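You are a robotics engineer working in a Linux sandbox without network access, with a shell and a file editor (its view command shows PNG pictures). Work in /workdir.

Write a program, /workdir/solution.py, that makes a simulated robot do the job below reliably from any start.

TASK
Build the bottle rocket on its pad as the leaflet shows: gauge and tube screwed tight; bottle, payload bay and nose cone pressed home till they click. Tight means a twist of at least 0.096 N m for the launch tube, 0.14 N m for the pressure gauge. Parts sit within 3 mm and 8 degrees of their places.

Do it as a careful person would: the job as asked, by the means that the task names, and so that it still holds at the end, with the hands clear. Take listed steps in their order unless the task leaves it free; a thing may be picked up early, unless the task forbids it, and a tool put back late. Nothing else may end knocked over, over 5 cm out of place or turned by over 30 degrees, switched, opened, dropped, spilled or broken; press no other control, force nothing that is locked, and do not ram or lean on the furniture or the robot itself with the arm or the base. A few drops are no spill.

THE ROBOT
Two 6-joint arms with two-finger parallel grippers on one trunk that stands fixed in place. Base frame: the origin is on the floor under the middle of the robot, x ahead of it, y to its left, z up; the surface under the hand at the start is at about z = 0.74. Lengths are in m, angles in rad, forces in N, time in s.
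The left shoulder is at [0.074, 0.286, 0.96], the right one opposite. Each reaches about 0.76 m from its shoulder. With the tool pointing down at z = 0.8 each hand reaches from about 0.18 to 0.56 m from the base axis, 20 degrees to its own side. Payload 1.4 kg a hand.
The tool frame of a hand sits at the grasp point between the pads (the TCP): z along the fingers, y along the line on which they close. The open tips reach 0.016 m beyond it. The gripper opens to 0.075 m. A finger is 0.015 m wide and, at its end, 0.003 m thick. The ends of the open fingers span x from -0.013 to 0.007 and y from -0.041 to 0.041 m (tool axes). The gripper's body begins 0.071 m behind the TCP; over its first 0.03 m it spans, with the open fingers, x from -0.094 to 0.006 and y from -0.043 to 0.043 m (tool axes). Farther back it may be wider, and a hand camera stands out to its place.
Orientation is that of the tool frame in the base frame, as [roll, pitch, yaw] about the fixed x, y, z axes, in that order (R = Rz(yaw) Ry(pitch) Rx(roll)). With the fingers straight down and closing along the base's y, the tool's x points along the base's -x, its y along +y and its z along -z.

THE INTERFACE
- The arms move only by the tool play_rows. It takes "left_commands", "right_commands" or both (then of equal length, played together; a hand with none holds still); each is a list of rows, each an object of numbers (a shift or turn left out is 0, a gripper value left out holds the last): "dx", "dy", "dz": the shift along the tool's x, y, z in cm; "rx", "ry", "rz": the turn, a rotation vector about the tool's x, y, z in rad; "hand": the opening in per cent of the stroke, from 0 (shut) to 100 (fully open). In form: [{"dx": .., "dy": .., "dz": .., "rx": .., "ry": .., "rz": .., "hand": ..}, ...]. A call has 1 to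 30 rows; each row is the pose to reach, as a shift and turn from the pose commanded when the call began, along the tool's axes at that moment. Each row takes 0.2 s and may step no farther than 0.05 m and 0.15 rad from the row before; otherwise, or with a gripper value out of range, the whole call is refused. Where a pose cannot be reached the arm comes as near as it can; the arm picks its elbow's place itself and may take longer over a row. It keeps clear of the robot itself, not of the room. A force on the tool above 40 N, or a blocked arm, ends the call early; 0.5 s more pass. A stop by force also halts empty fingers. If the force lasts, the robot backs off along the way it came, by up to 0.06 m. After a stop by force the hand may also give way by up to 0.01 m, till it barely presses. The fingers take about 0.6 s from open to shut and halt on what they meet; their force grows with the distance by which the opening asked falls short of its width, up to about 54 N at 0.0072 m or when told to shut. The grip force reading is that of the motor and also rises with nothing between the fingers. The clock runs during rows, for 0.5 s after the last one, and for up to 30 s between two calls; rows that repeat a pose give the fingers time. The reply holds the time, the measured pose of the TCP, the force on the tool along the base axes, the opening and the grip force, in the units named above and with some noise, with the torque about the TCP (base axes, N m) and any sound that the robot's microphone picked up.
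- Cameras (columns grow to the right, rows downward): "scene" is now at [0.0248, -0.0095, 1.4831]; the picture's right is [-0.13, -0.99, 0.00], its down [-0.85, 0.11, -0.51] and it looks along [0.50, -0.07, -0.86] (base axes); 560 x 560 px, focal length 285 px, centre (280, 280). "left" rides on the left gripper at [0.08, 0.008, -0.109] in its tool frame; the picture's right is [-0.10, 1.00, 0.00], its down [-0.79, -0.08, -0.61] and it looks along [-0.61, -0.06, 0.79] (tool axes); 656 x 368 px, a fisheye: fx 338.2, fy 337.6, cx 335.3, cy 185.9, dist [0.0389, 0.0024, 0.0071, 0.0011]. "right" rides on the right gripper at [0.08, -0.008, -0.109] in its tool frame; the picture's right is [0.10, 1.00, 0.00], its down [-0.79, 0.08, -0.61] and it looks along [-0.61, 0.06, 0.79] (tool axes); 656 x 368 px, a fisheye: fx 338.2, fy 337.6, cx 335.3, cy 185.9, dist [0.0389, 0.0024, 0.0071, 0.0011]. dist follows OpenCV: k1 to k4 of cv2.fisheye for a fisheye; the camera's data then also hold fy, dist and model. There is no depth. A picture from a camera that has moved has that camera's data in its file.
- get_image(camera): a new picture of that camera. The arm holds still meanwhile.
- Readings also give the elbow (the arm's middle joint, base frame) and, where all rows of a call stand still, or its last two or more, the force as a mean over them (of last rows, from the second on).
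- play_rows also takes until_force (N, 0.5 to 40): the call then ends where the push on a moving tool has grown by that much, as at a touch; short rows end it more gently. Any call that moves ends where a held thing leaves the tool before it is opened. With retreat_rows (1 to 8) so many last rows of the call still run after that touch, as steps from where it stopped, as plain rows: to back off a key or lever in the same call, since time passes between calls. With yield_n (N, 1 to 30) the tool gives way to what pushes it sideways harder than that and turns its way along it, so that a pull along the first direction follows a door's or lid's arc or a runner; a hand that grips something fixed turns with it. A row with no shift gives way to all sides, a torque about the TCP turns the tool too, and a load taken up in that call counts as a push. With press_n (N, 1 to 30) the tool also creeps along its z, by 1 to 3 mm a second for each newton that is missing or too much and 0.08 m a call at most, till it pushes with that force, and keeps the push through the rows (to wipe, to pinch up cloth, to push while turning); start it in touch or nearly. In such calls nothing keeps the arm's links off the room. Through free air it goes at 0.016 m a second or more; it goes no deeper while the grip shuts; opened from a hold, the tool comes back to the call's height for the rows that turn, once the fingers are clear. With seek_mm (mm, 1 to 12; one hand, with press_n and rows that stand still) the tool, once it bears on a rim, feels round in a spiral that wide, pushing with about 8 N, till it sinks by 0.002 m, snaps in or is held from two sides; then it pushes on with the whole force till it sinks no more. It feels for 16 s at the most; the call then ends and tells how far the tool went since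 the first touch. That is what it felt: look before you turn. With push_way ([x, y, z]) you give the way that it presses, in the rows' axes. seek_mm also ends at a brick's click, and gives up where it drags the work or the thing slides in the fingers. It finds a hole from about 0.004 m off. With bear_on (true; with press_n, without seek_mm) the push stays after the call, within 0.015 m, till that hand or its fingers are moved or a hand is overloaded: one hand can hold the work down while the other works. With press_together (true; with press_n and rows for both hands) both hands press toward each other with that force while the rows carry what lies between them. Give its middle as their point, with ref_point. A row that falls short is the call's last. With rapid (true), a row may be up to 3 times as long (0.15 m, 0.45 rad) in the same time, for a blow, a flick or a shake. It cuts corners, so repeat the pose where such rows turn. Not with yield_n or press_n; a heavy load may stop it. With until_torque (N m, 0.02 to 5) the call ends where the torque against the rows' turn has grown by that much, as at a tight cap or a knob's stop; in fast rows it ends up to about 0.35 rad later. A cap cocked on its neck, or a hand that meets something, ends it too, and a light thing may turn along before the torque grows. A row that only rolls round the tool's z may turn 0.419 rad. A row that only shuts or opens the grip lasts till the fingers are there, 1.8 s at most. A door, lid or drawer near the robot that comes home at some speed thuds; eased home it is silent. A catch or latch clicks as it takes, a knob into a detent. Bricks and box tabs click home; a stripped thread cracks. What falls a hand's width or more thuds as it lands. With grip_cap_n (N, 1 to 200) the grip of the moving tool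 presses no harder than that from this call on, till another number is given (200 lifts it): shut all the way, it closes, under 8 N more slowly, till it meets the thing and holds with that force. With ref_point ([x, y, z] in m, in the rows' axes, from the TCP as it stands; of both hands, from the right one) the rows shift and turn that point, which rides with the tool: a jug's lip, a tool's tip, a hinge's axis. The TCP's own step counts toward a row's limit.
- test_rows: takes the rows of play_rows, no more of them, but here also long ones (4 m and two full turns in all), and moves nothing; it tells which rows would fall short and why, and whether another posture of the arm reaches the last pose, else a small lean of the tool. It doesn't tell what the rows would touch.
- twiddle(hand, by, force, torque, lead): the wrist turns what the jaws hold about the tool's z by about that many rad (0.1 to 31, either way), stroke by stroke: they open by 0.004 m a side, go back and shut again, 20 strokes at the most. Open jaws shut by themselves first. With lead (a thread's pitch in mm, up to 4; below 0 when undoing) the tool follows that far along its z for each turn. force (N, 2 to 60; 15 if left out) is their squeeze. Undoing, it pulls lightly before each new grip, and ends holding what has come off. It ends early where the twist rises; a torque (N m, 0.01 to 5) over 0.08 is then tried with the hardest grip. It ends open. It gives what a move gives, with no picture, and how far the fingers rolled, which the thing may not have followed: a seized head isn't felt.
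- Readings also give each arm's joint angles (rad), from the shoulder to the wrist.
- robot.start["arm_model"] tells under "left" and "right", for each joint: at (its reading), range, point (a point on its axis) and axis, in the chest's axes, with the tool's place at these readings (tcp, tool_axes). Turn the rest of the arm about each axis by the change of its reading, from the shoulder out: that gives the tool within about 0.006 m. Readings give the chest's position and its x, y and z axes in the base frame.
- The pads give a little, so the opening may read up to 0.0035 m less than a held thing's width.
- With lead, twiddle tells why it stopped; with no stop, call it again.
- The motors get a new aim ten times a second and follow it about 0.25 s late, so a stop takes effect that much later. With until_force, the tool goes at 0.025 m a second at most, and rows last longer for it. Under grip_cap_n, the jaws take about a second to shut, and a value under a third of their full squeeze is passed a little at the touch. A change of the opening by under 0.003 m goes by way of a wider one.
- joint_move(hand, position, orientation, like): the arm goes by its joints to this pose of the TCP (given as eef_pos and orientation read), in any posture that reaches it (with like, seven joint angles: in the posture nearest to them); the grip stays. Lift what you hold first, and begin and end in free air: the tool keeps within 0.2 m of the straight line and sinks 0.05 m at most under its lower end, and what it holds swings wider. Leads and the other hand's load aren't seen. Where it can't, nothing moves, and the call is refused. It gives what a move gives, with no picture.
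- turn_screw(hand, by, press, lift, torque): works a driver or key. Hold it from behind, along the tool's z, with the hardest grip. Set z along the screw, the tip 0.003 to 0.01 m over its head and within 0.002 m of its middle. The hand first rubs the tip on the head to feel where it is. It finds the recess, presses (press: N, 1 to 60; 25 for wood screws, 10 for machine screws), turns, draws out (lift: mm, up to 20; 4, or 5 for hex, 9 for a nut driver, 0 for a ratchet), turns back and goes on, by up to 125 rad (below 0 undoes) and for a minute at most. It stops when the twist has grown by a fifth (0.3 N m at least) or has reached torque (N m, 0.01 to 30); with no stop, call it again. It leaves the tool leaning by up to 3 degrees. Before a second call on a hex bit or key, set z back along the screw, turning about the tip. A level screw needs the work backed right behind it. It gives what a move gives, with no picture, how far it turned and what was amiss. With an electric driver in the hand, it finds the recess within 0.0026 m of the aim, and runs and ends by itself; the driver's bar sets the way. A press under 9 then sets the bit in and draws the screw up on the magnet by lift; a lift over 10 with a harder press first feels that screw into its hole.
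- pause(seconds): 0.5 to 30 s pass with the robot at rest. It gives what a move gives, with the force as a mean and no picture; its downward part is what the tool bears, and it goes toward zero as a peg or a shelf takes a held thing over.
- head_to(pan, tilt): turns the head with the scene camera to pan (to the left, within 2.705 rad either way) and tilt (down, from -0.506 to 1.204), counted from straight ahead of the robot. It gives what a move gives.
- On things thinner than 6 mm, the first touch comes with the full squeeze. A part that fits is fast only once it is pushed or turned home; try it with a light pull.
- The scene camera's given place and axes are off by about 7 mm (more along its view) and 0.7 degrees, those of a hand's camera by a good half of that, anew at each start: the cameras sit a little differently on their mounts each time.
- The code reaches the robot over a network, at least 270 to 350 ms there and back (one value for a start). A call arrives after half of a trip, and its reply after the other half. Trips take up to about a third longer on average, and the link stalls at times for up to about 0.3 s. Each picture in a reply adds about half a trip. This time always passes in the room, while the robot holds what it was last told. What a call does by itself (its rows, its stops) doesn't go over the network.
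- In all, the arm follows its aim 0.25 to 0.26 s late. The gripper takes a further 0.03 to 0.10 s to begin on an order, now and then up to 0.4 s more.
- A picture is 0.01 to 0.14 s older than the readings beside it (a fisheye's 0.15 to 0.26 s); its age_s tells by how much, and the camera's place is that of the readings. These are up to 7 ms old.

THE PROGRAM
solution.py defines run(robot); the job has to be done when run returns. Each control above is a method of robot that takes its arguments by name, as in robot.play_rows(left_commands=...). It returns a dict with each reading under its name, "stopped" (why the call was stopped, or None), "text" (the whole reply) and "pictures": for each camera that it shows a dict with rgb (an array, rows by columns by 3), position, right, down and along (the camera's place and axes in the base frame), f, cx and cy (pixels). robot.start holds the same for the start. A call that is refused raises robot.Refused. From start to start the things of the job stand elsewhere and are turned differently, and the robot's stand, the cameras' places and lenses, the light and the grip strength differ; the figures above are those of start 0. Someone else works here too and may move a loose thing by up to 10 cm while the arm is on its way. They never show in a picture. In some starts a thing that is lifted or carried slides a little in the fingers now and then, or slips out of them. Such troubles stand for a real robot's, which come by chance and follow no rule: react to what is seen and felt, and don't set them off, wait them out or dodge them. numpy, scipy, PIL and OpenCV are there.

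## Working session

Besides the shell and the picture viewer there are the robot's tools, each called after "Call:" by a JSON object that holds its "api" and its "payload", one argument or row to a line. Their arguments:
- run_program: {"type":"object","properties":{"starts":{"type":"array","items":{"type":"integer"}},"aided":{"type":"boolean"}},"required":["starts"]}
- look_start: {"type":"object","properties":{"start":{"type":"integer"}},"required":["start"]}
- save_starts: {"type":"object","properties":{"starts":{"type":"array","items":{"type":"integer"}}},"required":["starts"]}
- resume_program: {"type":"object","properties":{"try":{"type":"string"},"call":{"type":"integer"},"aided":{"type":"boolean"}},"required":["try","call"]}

Start 0 reads:
clock: 0.0
left_eef_pos: [0.2679, 0.0584, 1.0097]
left_orientation: [3.138, 0.003, -3.141]
left_wrist_force: [1.1, 0.0, -0.4]
left_moment: [0.01, 0.01, 0.0]
left_finger_gap: 0.075
left_gripper_force: 0.1
left_joint angles: [0.766, 0.307, 0.0, 1.351, 1.484, 1.576, 0.766]
left_elbow: [0.1322, 0.231, 1.2119]
right_eef_pos: [0.3256, -0.3191, 0.9623]
right_orientation: [3.135, 0.004, -3.136]
right_wrist_force: [0.4, 1.2, -0.9]
right_moment: [0.0, 0.01, -0.02]
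right_finger_gap: 0.075
right_gripper_force: 0.0
right_joint angles: [-0.065, 0.143, 0.0, 1.74, 1.255, 1.564, -0.07]
right_elbow: [0.118, -0.304, 1.221]
chest position: [0.0001, 0.0, 0.9599]
chest axes: [[1.0, 0.0, 0.0], [0.0, 1.0, 0.0], [0.0, 0.0, 1.0]]
head pan, tilt: [-0.133, 1.038]
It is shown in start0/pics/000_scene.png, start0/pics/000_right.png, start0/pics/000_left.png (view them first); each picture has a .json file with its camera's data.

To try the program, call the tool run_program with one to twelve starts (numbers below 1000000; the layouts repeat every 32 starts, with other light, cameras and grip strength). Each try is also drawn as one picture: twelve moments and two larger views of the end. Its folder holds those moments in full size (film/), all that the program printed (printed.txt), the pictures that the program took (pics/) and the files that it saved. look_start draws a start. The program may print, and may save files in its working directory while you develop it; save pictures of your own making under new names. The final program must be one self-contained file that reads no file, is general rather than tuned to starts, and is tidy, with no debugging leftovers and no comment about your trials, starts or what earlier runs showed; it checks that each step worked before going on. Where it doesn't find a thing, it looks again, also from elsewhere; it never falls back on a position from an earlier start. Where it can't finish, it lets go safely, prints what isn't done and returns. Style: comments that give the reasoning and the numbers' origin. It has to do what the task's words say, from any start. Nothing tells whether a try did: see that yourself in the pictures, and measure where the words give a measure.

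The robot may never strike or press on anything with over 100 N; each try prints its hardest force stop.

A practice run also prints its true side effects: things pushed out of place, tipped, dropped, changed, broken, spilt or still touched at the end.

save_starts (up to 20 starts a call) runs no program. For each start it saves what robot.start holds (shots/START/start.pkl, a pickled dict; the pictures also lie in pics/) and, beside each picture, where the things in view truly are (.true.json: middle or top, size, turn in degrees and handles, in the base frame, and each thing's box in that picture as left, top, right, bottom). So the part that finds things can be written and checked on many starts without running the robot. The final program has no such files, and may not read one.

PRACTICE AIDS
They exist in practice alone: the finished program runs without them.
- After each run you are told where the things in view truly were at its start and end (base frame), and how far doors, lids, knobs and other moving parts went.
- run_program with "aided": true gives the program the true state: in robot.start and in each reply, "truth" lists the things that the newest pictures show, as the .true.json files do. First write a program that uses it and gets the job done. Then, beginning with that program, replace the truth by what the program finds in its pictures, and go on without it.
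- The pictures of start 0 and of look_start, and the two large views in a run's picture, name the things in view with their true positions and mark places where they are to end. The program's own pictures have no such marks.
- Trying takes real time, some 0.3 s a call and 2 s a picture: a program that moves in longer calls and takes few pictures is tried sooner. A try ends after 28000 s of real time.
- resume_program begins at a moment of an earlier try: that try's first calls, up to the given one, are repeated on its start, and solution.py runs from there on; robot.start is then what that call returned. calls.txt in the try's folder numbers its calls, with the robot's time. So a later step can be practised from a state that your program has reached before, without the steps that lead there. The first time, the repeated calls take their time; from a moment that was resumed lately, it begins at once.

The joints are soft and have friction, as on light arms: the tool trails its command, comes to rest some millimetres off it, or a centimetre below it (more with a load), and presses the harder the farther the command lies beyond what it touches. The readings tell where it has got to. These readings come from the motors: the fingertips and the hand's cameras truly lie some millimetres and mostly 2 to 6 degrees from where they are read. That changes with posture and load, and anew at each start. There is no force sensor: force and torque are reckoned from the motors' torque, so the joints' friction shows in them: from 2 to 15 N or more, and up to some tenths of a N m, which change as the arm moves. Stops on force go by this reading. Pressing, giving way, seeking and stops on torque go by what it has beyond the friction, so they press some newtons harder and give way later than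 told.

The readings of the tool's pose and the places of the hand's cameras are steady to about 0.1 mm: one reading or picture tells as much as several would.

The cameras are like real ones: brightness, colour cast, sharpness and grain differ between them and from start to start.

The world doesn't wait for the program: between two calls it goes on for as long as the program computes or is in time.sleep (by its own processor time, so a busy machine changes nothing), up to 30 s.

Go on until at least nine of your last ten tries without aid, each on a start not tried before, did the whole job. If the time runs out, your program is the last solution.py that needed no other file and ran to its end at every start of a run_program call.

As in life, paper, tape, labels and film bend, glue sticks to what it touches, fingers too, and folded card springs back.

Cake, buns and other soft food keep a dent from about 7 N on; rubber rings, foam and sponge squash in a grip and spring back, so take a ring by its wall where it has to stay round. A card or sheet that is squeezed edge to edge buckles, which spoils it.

```bash
cd /workdir; ls -laR . | head -50; cat start0/pics/*.json; nproc; free -g; python3 -V
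```

```text
.:
total 16
drwxr-xr-x  4 agent agent 4096 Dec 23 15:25 .
drwxr-xr-x 22 root  root  4096 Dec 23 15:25 ..
drwxr-xr-x  2 agent agent 4096 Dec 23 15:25 pics
drwxr-xr-x  3 agent agent 4096 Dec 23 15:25 start0

./pics:
total 8
drwxr-xr-x 2 agent agent 4096 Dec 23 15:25 .
drwxr-xr-x 4 agent agent 4096 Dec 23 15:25 ..

./start0:
total 12
drwxr-xr-x 3 agent agent 4096 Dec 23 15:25 .
drwxr-xr-x 4 agent agent 4096 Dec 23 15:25 ..
drwxr-xr-x 2 agent agent 4096 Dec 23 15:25 pics

./start0/pics:
total 1116
drwxr-xr-x 2 agent agent   4096 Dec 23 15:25 .
drwxr-xr-x 3 agent agent   4096 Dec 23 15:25 ..
-rw-r--r-- 1 agent agent    272 Jan  1  1970 000_left.json
-rw-r--r-- 1 agent agent 300974 Jan  1  1970 000_left.png
-rw-r--r-- 1 agent agent    273 Jan  1  1970 000_right.json
-rw-r--r-- 1 agent agent 314489 Jan  1  1970 000_right.png
-rw-r--r-- 1 agent agent    200 Jan  1  1970 000_scene.json
-rw-r--r-- 1 agent agent 502706 Jan  1  1970 000_scene.png
{"position": [0.1876, 0.0656, 1.1178], "right": [0.0968, 0.9953, 0.0028], "down": [0.7851, -0.078, 0.6144], "along": [0.6117, -0.0573, -0.789], "f": 338.2, "cx": 335.3, "cy": 185.9, "fy": 337.6, "dist": [0.0389, 0.0024, 0.0071, 0.0011], "model": "fisheye", "age_s": 0.199}{"position": [0.2454, -0.3285, 1.072], "right": [-0.1036, 0.9946, 0.0054], "down": [0.7846, 0.0783, 0.6151], "along": [0.6114, 0.0679, -0.7884], "f": 338.2, "cx": 335.3, "cy": 185.9, "fy": 337.6, "dist": [0.0389, 0.0024, 0.0071, 0.0011], "model": "fisheye", "age_s": 0.237}{"position": [0.0248, -0.0095, 1.4831], "right": [-0.1326, -0.9912, 0.0], "down": [-0.8538, 0.1142, -0.5079], "along": [0.5034, -0.0674, -0.8614], "f": 285.4, "cx": 280.0, "cy": 280.0, "age_s": 0.035}2
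               total        used        free      shared  buff/cache   available
Mem:               3           0           3           0           0           3
Swap:              0           0           0
Python 3.13.15
```

View /workdir/start0/pics/000_scene.png

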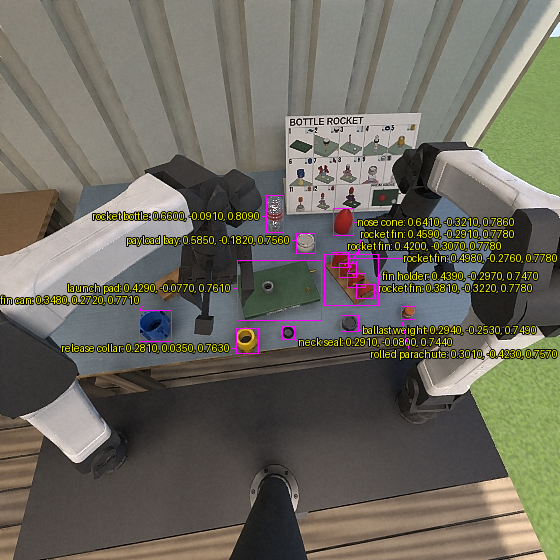

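View /workdir/start0/pics/000_right.png

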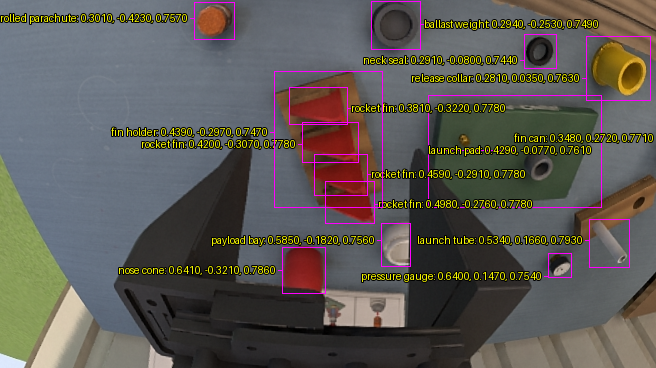

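View /workdir/start0/pics/000_left.png

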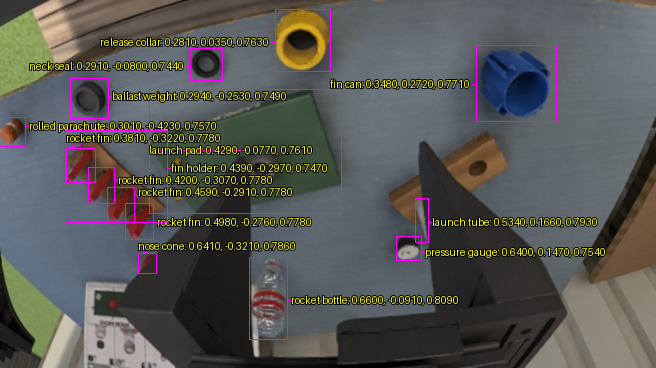

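Call:
{"api": "save_starts", "payload": {
  "starts": [0,1,2,3,4,5,6,7,8,9,10,11,12,13,14,15]
}}

```text
shots/0: start.pkl, pics/000_scene.true.json, pics/000_right.true.json, pics/000_left.true.json
shots/1: start.pkl, pics/000_scene.true.json, pics/000_right.true.json, pics/000_left.true.json
shots/2: start.pkl, pics/000_scene.true.json, pics/000_right.true.json, pics/000_left.true.json
shots/3: start.pkl, pics/000_scene.true.json, pics/000_right.true.json, pics/000_left.true.json
shots/4: start.pkl, pics/000_scene.true.json, pics/000_right.true.json, pics/000_left.true.json
shots/5: start.pkl, pics/000_scene.true.json, pics/000_right.true.json, pics/000_left.true.json
shots/6: start.pkl, pics/000_scene.true.json, pics/000_right.true.json, pics/000_left.true.json
shots/7: start.pkl, pics/000_scene.true.json, pics/000_right.true.json, pics/000_left.true.json
shots/8: start.pkl, pics/000_scene.true.json, pics/000_right.true.json, pics/000_left.true.json
shots/9: start.pkl, pics/000_scene.true.json, pics/000_right.true.json, pics/000_left.true.json
shots/10: start.pkl, pics/000_scene.true.json, pics/000_right.true.json, pics/000_left.true.json
shots/11: start.pkl, pics/000_scene.true.json, pics/000_right.true.json, pics/000_left.true.json
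shots/12: start.pkl, pics/000_scene.true.json, pics/000_right.true.json, pics/000_left.true.json
shots/13: start.pkl, pics/000_scene.true.json, pics/000_right.true.json, pics/000_left.true.json
shots/14: start.pkl, pics/000_scene.true.json, pics/000_right.true.json, pics/000_left.true.json
shots/15: start.pkl, pics/000_scene.true.json, pics/000_right.true.json, pics/000_left.true.json
```

Call:
{"api": "look_start", "payload": {
  "start": 1
}}

```text
clock: 0.0
left_eef_pos: [0.2921, 0.1618, 1.0133]
left_orientation: [-3.136, -0.002, 3.142]
left_wrist_force: [-0.5, 0.4, 0.1]
left_moment: [0.03, 0.02, 0.02]
left_finger_gap: 0.075
left_gripper_force: 0.0
left_joint angles: [0.461, 0.147, 0.0, 1.536, 1.459, 1.566, 0.461]
left_elbow: [0.112, 0.274, 1.2211]
right_eef_pos: [0.313, -0.1072, 0.9629]
right_orientation: [-3.136, -0.018, -3.136]
right_wrist_force: [-0.4, -0.1, 0.6]
right_moment: [0.03, -0.01, -0.01]
right_finger_gap: 0.075
right_gripper_force: 0.1
right_joint angles: [0.574, 0.333, 0.0, 1.504, 1.321, 1.566, 0.569]
right_elbow: [0.149, -0.2423, 1.209]
chest position: [0.0001, -0.0003, 0.9601]
chest axes: [[1.0, 0.0, 0.0], [0.0, 1.0, 0.0], [0.0, 0.0, 1.0]]
head pan, tilt: [0.058, 1.061]
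pictures: runs/002_start1/pics/000_scene.png, runs/002_start1/pics/000_right.png, runs/002_start1/pics/000_left.png
```

```bash
cd /workdir; ls -R shots/0 runs; python3 -c "
import json,pickle
for c in ['scene','right','left']:
    d=json.load(open(f'shots/0/pics/000_{c}.true.json'))
    print(c)
    for t in (d if isinstance(d,list) else d.items()): print('  ',t)
s=pickle.load(open('shots/0/start.pkl','rb'))
for k,v in s.items():
    if k!='pictures': print(k,':',v)
print({k:{kk:(vv if kk!='rgb' else vv.shape) for kk,vv in v.items()} for k,v in s['pictures'].items()})
"; pip list 2>/dev/null
```

```text
runs:
002_start1

runs/002_start1:
pics

runs/002_start1/pics:
000_left.json
000_left.png
000_right.json
000_right.png
000_scene.json
000_scene.png

shots/0:
pics
start.pkl

shots/0/pics:
000_left.json
000_left.png
000_left.true.json
000_right.json
000_right.png
000_right.true.json
000_scene.json
000_scene.png
000_scene.true.json
scene
   ('time_s', 0.0)
   ('things', [{'name': 'launch pad', 'centre': [0.429, -0.077, 0.761], 'size': [0.245, 0.14, 0.042], 'yaw': -82.0, 'tilt': 0, 'foot_top_z': [0.74, 0.782], 'box': [237, 260, 321, 320]}, {'name': 'neck seal', 'centre': [0.291, -0.08, 0.744], 'size': [0.033, 0.033, 0.008], 'yaw': -3.0, 'tilt': 0, 'foot_top_z': [0.74, 0.748], 'box': [282, 326, 294, 339]}, {'name': 'release collar', 'centre': [0.281, 0.035, 0.763], 'size': [0.058, 0.058, 0.046], 'yaw': -34.0, 'tilt': 0, 'foot_top_z': [0.74, 0.786], 'box': [236, 328, 258, 353]}, {'name': 'fin can', 'centre': [0.348, 0.272, 0.771], 'size': [0.076, 0.076, 0.063], 'yaw': 133.0, 'tilt': 0, 'foot_top_z': [0.74, 0.803], 'box': [139, 310, 171, 341]}, {'name': 'rocket fin', 'centre': [0.381, -0.322, 0.778], 'size': [0.055, 0.01, 0.064], 'yaw': -68.0, 'tilt': 0, 'foot_top_z': [0.746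, 0.81], 'box': [356, 284, 374, 298]}, {'name': 'rocket fin', 'centre': [0.42, -0.307, 0.778], 'size': [0.055, 0.01, 0.064], 'yaw': -68.0, 'tilt': 0, 'foot_top_z': [0.746, 0.81], 'box': [347, 273, 365, 287]}, {'name': 'rocket fin', 'centre': [0.459, -0.291, 0.778], 'size': [0.055, 0.01, 0.064], 'yaw': -68.0, 'tilt': 0, 'foot_top_z': [0.746, 0.81], 'box': [339, 263, 356, 277]}, {'name': 'rocket fin', 'centre': [0.498, -0.276, 0.778], 'size': [0.055, 0.01, 0.064], 'yaw': -68.0, 'tilt': 0, 'foot_top_z': [0.746, 0.81], 'box': [331, 252, 348, 267]}, {'name': 'ballast weight', 'centre': [0.294, -0.253, 0.749], 'size': [0.043, 0.043, 0.018], 'yaw': -143.0, 'tilt': 0, 'foot_top_z': [0.74, 0.758], 'box': [341, 315, 358, 331]}, {'name': 'rolled parachute', 'centre': [0.301, -0.423, 0.757], 'size': [0.028, 0.028, 0.034], 'yaw': 114.0, 'tilt': 0, 'foot_top_z': [0.74, 0.774], 'box': [401, 306, 415, 319]}, {'name': 'launch tube', 'centre': [0.534, 0.166, 0.793], 'size': [0.02, 0.02, 0.095], 'yaw': -56.0, 'tilt': 0, 'foot_top_z': [0.746, 0.841]}, {'name': 'rocket bottle', 'centre': [0.66, -0.091, 0.809], 'size': [0.053, 0.053, 0.139], 'yaw': -107.0, 'tilt': 0, 'foot_top_z': [0.74, 0.879], 'box': [266, 195, 283, 232]}, {'name': 'payload bay', 'centre': [0.585, -0.182, 0.756], 'size': [0.06, 0.06, 0.033], 'yaw': 7.0, 'tilt': 0, 'foot_top_z': [0.74, 0.773], 'box': [296, 233, 315, 253]}, {'name': 'nose cone', 'centre': [0.641, -0.321, 0.786], 'size': [0.06, 0.06, 0.093], 'yaw': 91.0, 'tilt': 0, 'foot_top_z': [0.74, 0.833], 'box': [333, 208, 353, 235]}, {'name': 'pressure gauge', 'centre': [0.64, 0.147, 0.754], 'size': [0.04, 0.04, 0.028], 'yaw': 8.0, 'tilt': 0, 'foot_top_z': [0.74, 0.768]}, {'name': 'fin holder', 'centre': [0.439, -0.297, 0.747], 'size': [0.084, 0.16, 0.015], 'yaw': -68.0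, 'tilt': 0, 'foot_top_z': [0.74, 0.755], 'box': [324, 254, 378, 305]}])
right
   ('time_s', 0.0)
   ('things', [{'name': 'launch pad', 'centre': [0.429, -0.077, 0.761], 'size': [0.245, 0.14, 0.042], 'yaw': -82.0, 'tilt': 0, 'foot_top_z': [0.74, 0.782], 'box': [428, 95, 601, 207]}, {'name': 'neck seal', 'centre': [0.291, -0.08, 0.744], 'size': [0.033, 0.033, 0.008], 'yaw': -3.0, 'tilt': 0, 'foot_top_z': [0.74, 0.748], 'box': [524, 34, 556, 68]}, {'name': 'release collar', 'centre': [0.281, 0.035, 0.763], 'size': [0.058, 0.058, 0.046], 'yaw': -34.0, 'tilt': 0, 'foot_top_z': [0.74, 0.786], 'box': [586, 36, 650, 100]}, {'name': 'fin can', 'centre': [0.348, 0.272, 0.771], 'size': [0.076, 0.076, 0.063], 'yaw': 133.0, 'tilt': 0, 'foot_top_z': [0.74, 0.803], 'box': [662, 114, 718, 171]}, {'name': 'rocket fin', 'centre': [0.381, -0.322, 0.778], 'size': [0.055, 0.01, 0.064], 'yaw': -68.0, 'tilt': 0, 'foot_top_z': [0.746, 0.81], 'box': [289, 87, 347, 124]}, {'name': 'rocket fin', 'centre': [0.42, -0.307, 0.778], 'size': [0.055, 0.01, 0.064], 'yaw': -68.0, 'tilt': 0, 'foot_top_z': [0.746, 0.81], 'box': [302, 122, 358, 162]}, {'name': 'rocket fin', 'centre': [0.459, -0.291, 0.778], 'size': [0.055, 0.01, 0.064], 'yaw': -68.0, 'tilt': 0, 'foot_top_z': [0.746, 0.81], 'box': [314, 154, 367, 195]}, {'name': 'rocket fin', 'centre': [0.498, -0.276, 0.778], 'size': [0.055, 0.01, 0.064], 'yaw': -68.0, 'tilt': 0, 'foot_top_z': [0.746, 0.81], 'box': [325, 181, 374, 223]}, {'name': 'ballast weight', 'centre': [0.294, -0.253, 0.749], 'size': [0.043, 0.043, 0.018], 'yaw': -143.0, 'tilt': 0, 'foot_top_z': [0.74, 0.758], 'box': [371, 1, 420, 49]}, {'name': 'rolled parachute', 'centre': [0.301, -0.423, 0.757], 'size': [0.028, 0.028, 0.034], 'yaw': 114.0, 'tilt': 0, 'foot_top_z': [0.74, 0.774], 'box':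 [194, 2, 234, 39]}, {'name': 'launch tube', 'centre': [0.534, 0.166, 0.793], 'size': [0.02, 0.02, 0.095], 'yaw': -56.0, 'tilt': 0, 'foot_top_z': [0.746, 0.841], 'box': [589, 219, 629, 267]}, {'name': 'rocket bottle', 'centre': [0.66, -0.091, 0.809], 'size': [0.053, 0.053, 0.139], 'yaw': -107.0, 'tilt': 0, 'foot_top_z': [0.74, 0.879]}, {'name': 'payload bay', 'centre': [0.585, -0.182, 0.756], 'size': [0.06, 0.06, 0.033], 'yaw': 7.0, 'tilt': 0, 'foot_top_z': [0.74, 0.773], 'box': [381, 223, 410, 266]}, {'name': 'nose cone', 'centre': [0.641, -0.321, 0.786], 'size': [0.06, 0.06, 0.093], 'yaw': 91.0, 'tilt': 0, 'foot_top_z': [0.74, 0.833], 'box': [282, 247, 325, 293]}, {'name': 'pressure gauge', 'centre': [0.64, 0.147, 0.754], 'size': [0.04, 0.04, 0.028], 'yaw': 8.0, 'tilt': 0, 'foot_top_z': [0.74, 0.768], 'box': [548, 253, 571, 277]}, {'name': 'fin holder', 'centre': [0.439, -0.297, 0.747], 'size': [0.084, 0.16, 0.015], 'yaw': -68.0, 'tilt': 0, 'foot_top_z': [0.74, 0.755], 'box': [274, 71, 382, 207]}])
left
   ('time_s', 0.0)
   ('things', [{'name': 'launch pad', 'centre': [0.429, -0.077, 0.761], 'size': [0.245, 0.14, 0.042], 'yaw': -82.0, 'tilt': 0, 'foot_top_z': [0.74, 0.782], 'box': [149, 89, 341, 213]}, {'name': 'neck seal', 'centre': [0.291, -0.08, 0.744], 'size': [0.033, 0.033, 0.008], 'yaw': -3.0, 'tilt': 0, 'foot_top_z': [0.74, 0.748], 'box': [190, 48, 222, 80]}, {'name': 'release collar', 'centre': [0.281, 0.035, 0.763], 'size': [0.058, 0.058, 0.046], 'yaw': -34.0, 'tilt': 0, 'foot_top_z': [0.74, 0.786], 'box': [275, 9, 330, 71]}, {'name': 'fin can', 'centre': [0.348, 0.272, 0.771], 'size': [0.076, 0.076, 0.063], 'yaw': 133.0, 'tilt': 0, 'foot_top_z': [0.74, 0.803], 'box': [476, 45, 556, 121]}, {'name': 'rocket fin', 'centre': [0.381, -0.322, 0.778], 'size': [0.055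, 0.01, 0.064], 'yaw': -68.0, 'tilt': 0, 'foot_top_z': [0.746, 0.81], 'box': [66, 148, 95, 182]}, {'name': 'rocket fin', 'centre': [0.42, -0.307, 0.778], 'size': [0.055, 0.01, 0.064], 'yaw': -68.0, 'tilt': 0, 'foot_top_z': [0.746, 0.81], 'box': [88, 167, 114, 203]}, {'name': 'rocket fin', 'centre': [0.459, -0.291, 0.778], 'size': [0.055, 0.01, 0.064], 'yaw': -68.0, 'tilt': 0, 'foot_top_z': [0.746, 0.81], 'box': [107, 187, 134, 222]}, {'name': 'rocket fin', 'centre': [0.498, -0.276, 0.778], 'size': [0.055, 0.01, 0.064], 'yaw': -68.0, 'tilt': 0, 'foot_top_z': [0.746, 0.81], 'box': [125, 203, 153, 239]}, {'name': 'ballast weight', 'centre': [0.294, -0.253, 0.749], 'size': [0.043, 0.043, 0.018], 'yaw': -143.0, 'tilt': 0, 'foot_top_z': [0.74, 0.758], 'box': [70, 78, 108, 118]}, {'name': 'rolled parachute', 'centre': [0.301, -0.423, 0.757], 'size': [0.028, 0.028, 0.034], 'yaw': 114.0, 'tilt': 0, 'foot_top_z': [0.74, 0.774], 'box': [-2, 117, 25, 146]}, {'name': 'launch tube', 'centre': [0.534, 0.166, 0.793], 'size': [0.02, 0.02, 0.095], 'yaw': -56.0, 'tilt': 0, 'foot_top_z': [0.746, 0.841], 'box': [415, 198, 428, 242]}, {'name': 'rocket bottle', 'centre': [0.66, -0.091, 0.809], 'size': [0.053, 0.053, 0.139], 'yaw': -107.0, 'tilt': 0, 'foot_top_z': [0.74, 0.879], 'box': [249, 257, 287, 339]}, {'name': 'payload bay', 'centre': [0.585, -0.182, 0.756], 'size': [0.06, 0.06, 0.033], 'yaw': 7.0, 'tilt': 0, 'foot_top_z': [0.74, 0.773]}, {'name': 'nose cone', 'centre': [0.641, -0.321, 0.786], 'size': [0.06, 0.06, 0.093], 'yaw': 91.0, 'tilt': 0, 'foot_top_z': [0.74, 0.833], 'box': [138, 253, 156, 273]}, {'name': 'pressure gauge', 'centre': [0.64, 0.147, 0.754], 'size': [0.04, 0.04, 0.028], 'yaw': 8.0, 'tilt': 0, 'foot_top_z': [0.74, 0.768], 'box': [396, 236, 421, 260]}, {'name': 'fin holder',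 'centre': [0.439, -0.297, 0.747], 'size': [0.084, 0.16, 0.015], 'yaw': -68.0, 'tilt': 0, 'foot_top_z': [0.74, 0.755], 'box': [65, 130, 167, 222]}])
stopped : None
text : clock: 0.0
left_eef_pos: [0.2679, 0.0584, 1.0097]
left_orientation: [3.138, 0.003, -3.141]
left_wrist_force: [1.1, 0.0, -0.4]
left_moment: [0.01, 0.01, 0.0]
left_finger_gap: 0.075
left_gripper_force: 0.1
left_joint angles: [0.766, 0.307, 0.0, 1.351, 1.484, 1.576, 0.766]
left_elbow: [0.1322, 0.231, 1.2119]
right_eef_pos: [0.3256, -0.3191, 0.9623]
right_orientation: [3.135, 0.004, -3.136]
right_wrist_force: [0.4, 1.2, -0.9]
right_moment: [0.0, 0.01, -0.02]
right_finger_gap: 0.075
right_gripper_force: 0.0
right_joint angles: [-0.065, 0.143, 0.0, 1.74, 1.255, 1.564, -0.07]
right_elbow: [0.118, -0.304, 1.221]
chest position: [0.0001, 0.0, 0.9599]
chest axes: [[1.0, 0.0, 0.0], [0.0, 1.0, 0.0], [0.0, 0.0, 1.0]]
head pan, tilt: [-0.133, 1.038]
clock : 0.0
left_eef_pos : [0.2679, 0.0584, 1.0097]
left_orientation : [3.138, 0.003, -3.141]
left_wrist_force : [1.1, 0.0, -0.4]
left_moment : [0.01, 0.01, 0.0]
left_finger_gap : 0.075
left_gripper_force : 0.1
left_joint angles : [0.766, 0.307, 0.0, 1.351, 1.484, 1.576, 0.766]
left_elbow : [0.1322, 0.231, 1.2119]
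right_eef_pos : [0.3256, -0.3191, 0.9623]
right_orientation : [3.135, 0.004, -3.136]
right_wrist_force : [0.4, 1.2, -0.9]
right_moment : [0.0, 0.01, -0.02]
right_finger_gap : 0.075
right_gripper_force : 0.0
right_joint angles : [-0.065, 0.143, 0.0, 1.74, 1.255, 1.564, -0.07]
right_elbow : [0.118, -0.304, 1.221]
chest position : [0.0001, 0.0, 0.9599]
chest axes : [[1.0, 0.0, 0.0], [0.0, 1.0, 0.0], [0.0, 0.0, 1.0]]
head pan, tilt : [-0.133, 1.038]
arm_model : {'left': {'at': [0.76655, 0.30665, 0.0, 1.35158, 1.48301, 1.57533, 0.7669], 'range': [[-2.58309, 3.01942], [-1.53589, 2.05949], [0.0, 0.0], [0.03491, 3.05433], [-1.53589, 1.53589], [0.03491, 3.10669], [-2.05949, 2.05949]], 'point': [[0.06, 0.3, -0.0409], [0.0744, 0.2861, 0.0], [0.0744, 0.2861, 0.0], [0.1318, 0.2308, 0.2517], [0.3113, 0.0579, 0.2901], [0.3398, 0.0305, 0.2161], [0.3115, 0.058, 0.1808]], 'axis': [[0.0, 0.0, -1.0], [0.6937, 0.7203, 0.0], [0.0, 0.0, 0.0], [0.6937, 0.7203, 0.0], [0.6937, 0.7203, 0.0], [0.7203, -0.6937, 0.0004], [-0.0034, -0.0029, 1.0]], 'slides': [False, False, False, False, False, False, False], 'tcp': [0.2679, 0.0584, 0.0496], 'tool_axes': [[-1.0, -0.0003, -0.0034], [-0.0003, 1.0, 0.0029], [0.0034, 0.0029, -1.0]]}, 'right': {'at': [-0.06423, 0.14364, 0.0, 1.74044, 1.25454, 1.56434, -0.07016], 'range': [[-2.58309, 3.01942], [-1.53589, 2.05949], [0.0, 0.0], [0.03491, 3.05433], [-1.53589, 1.53589], [0.03491, 3.10669], [-2.05949, 2.05949]], 'point': [[0.06, -0.3, -0.0409], [0.08, -0.3013, 0.0], [0.08, -0.3013, 0.0], [0.1177, -0.3037, 0.2613], [0.3687, -0.3198, 0.2428], [0.4084, -0.3224, 0.169], [0.3691, -0.3196, 0.1335]], 'axis': [[0.0, 0.0, 1.0], [0.0642, 0.9979, 0.0], [0.0, 0.0, 0.0], [0.0642, 0.9979, 0.0], [0.0642, 0.9979, 0.0], [-0.9979, 0.0642, -0.003], [0.0034, 0.0063, -1.0]], 'slides':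 [False, False, False, False, False, False, False], 'tcp': [0.3255, -0.3191, 0.0024], 'tool_axes': [[-1.0, -0.0059, -0.0034], [-0.0059, 1.0, 0.0062], [0.0034, 0.0063, -1.0]]}}
{'scene': {'position': array([ 0.0248, -0.0095,  1.4831]), 'right': array([-0.1326, -0.9912,  0.    ]), 'down': array([-0.8538,  0.1142, -0.5079]), 'along': array([ 0.5034, -0.0674, -0.8614]), 'f': 285.4, 'cx': 280.0, 'cy': 280.0, 'age_s': 0.035, 'rgb': (560, 560, 3)}, 'right': {'position': array([ 0.2454, -0.3285,  1.072 ]), 'right': array([-0.1036,  0.9946,  0.0054]), 'down': array([0.7846, 0.0783, 0.6151]), 'along': array([ 0.6114,  0.0679, -0.7884]), 'f': 338.2, 'cx': 335.3, 'cy': 185.9, 'fy': 337.6, 'dist': array([0.0389, 0.0024, 0.0071, 0.0011]), 'model': 'fisheye', 'age_s': 0.237, 'rgb': (368, 656, 3)}, 'left': {'position': array([0.1876, 0.0656, 1.1178]), 'right': array([0.0968, 0.9953, 0.0028]), 'down': array([ 0.7851, -0.078 ,  0.6144]), 'along': array([ 0.6117, -0.0573, -0.789 ]), 'f': 338.2, 'cx': 335.3, 'cy': 185.9, 'fy': 337.6, 'dist': array([0.0389, 0.0024, 0.0071, 0.0011]), 'model': 'fisheye', 'age_s': 0.199, 'rgb': (368, 656, 3)}}
```

View /workdir/runs/002_start1/pics/000_scene.png

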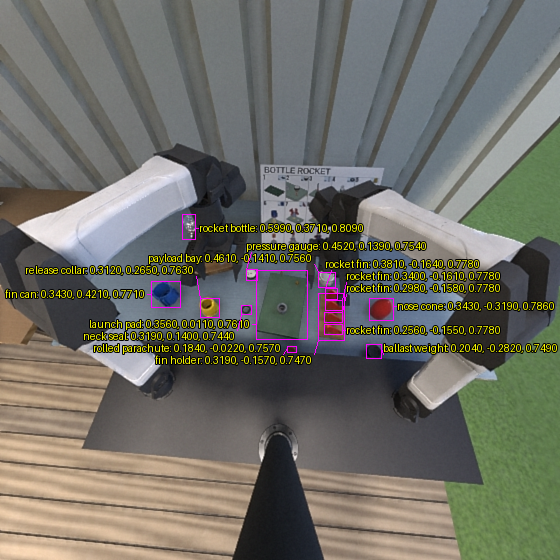

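Call:
{"api": "save_starts", "payload": {
  "starts": [16,17,18,19,20,21,22,23,24,25,26,27,28,29,30,31]
}}

```text
shots/16: start.pkl, pics/000_scene.true.json, pics/000_right.true.json, pics/000_left.true.json
shots/17: start.pkl, pics/000_scene.true.json, pics/000_right.true.json, pics/000_left.true.json
shots/18: start.pkl, pics/000_scene.true.json, pics/000_right.true.json, pics/000_left.true.json
shots/19: start.pkl, pics/000_scene.true.json, pics/000_right.true.json, pics/000_left.true.json
shots/20: start.pkl, pics/000_scene.true.json, pics/000_right.true.json, pics/000_left.true.json
shots/21: start.pkl, pics/000_scene.true.json, pics/000_right.true.json, pics/000_left.true.json
shots/22: start.pkl, pics/000_scene.true.json, pics/000_right.true.json, pics/000_left.true.json
shots/23: start.pkl, pics/000_scene.true.json, pics/000_right.true.json, pics/000_left.true.json
shots/24: start.pkl, pics/000_scene.true.json, pics/000_right.true.json, pics/000_left.true.json
shots/25: start.pkl, pics/000_scene.true.json, pics/000_right.true.json, pics/000_left.true.json
shots/26: start.pkl, pics/000_scene.true.json, pics/000_right.true.json, pics/000_left.true.json
shots/27: start.pkl, pics/000_scene.true.json, pics/000_right.true.json, pics/000_left.true.json
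shots/28: start.pkl, pics/000_scene.true.json, pics/000_right.true.json, pics/000_left.true.json
shots/29: start.pkl, pics/000_scene.true.json, pics/000_right.true.json, pics/000_left.true.json
shots/30: start.pkl, pics/000_scene.true.json, pics/000_right.true.json, pics/000_left.true.json
shots/31: start.pkl, pics/000_scene.true.json, pics/000_right.true.json, pics/000_left.true.json
```

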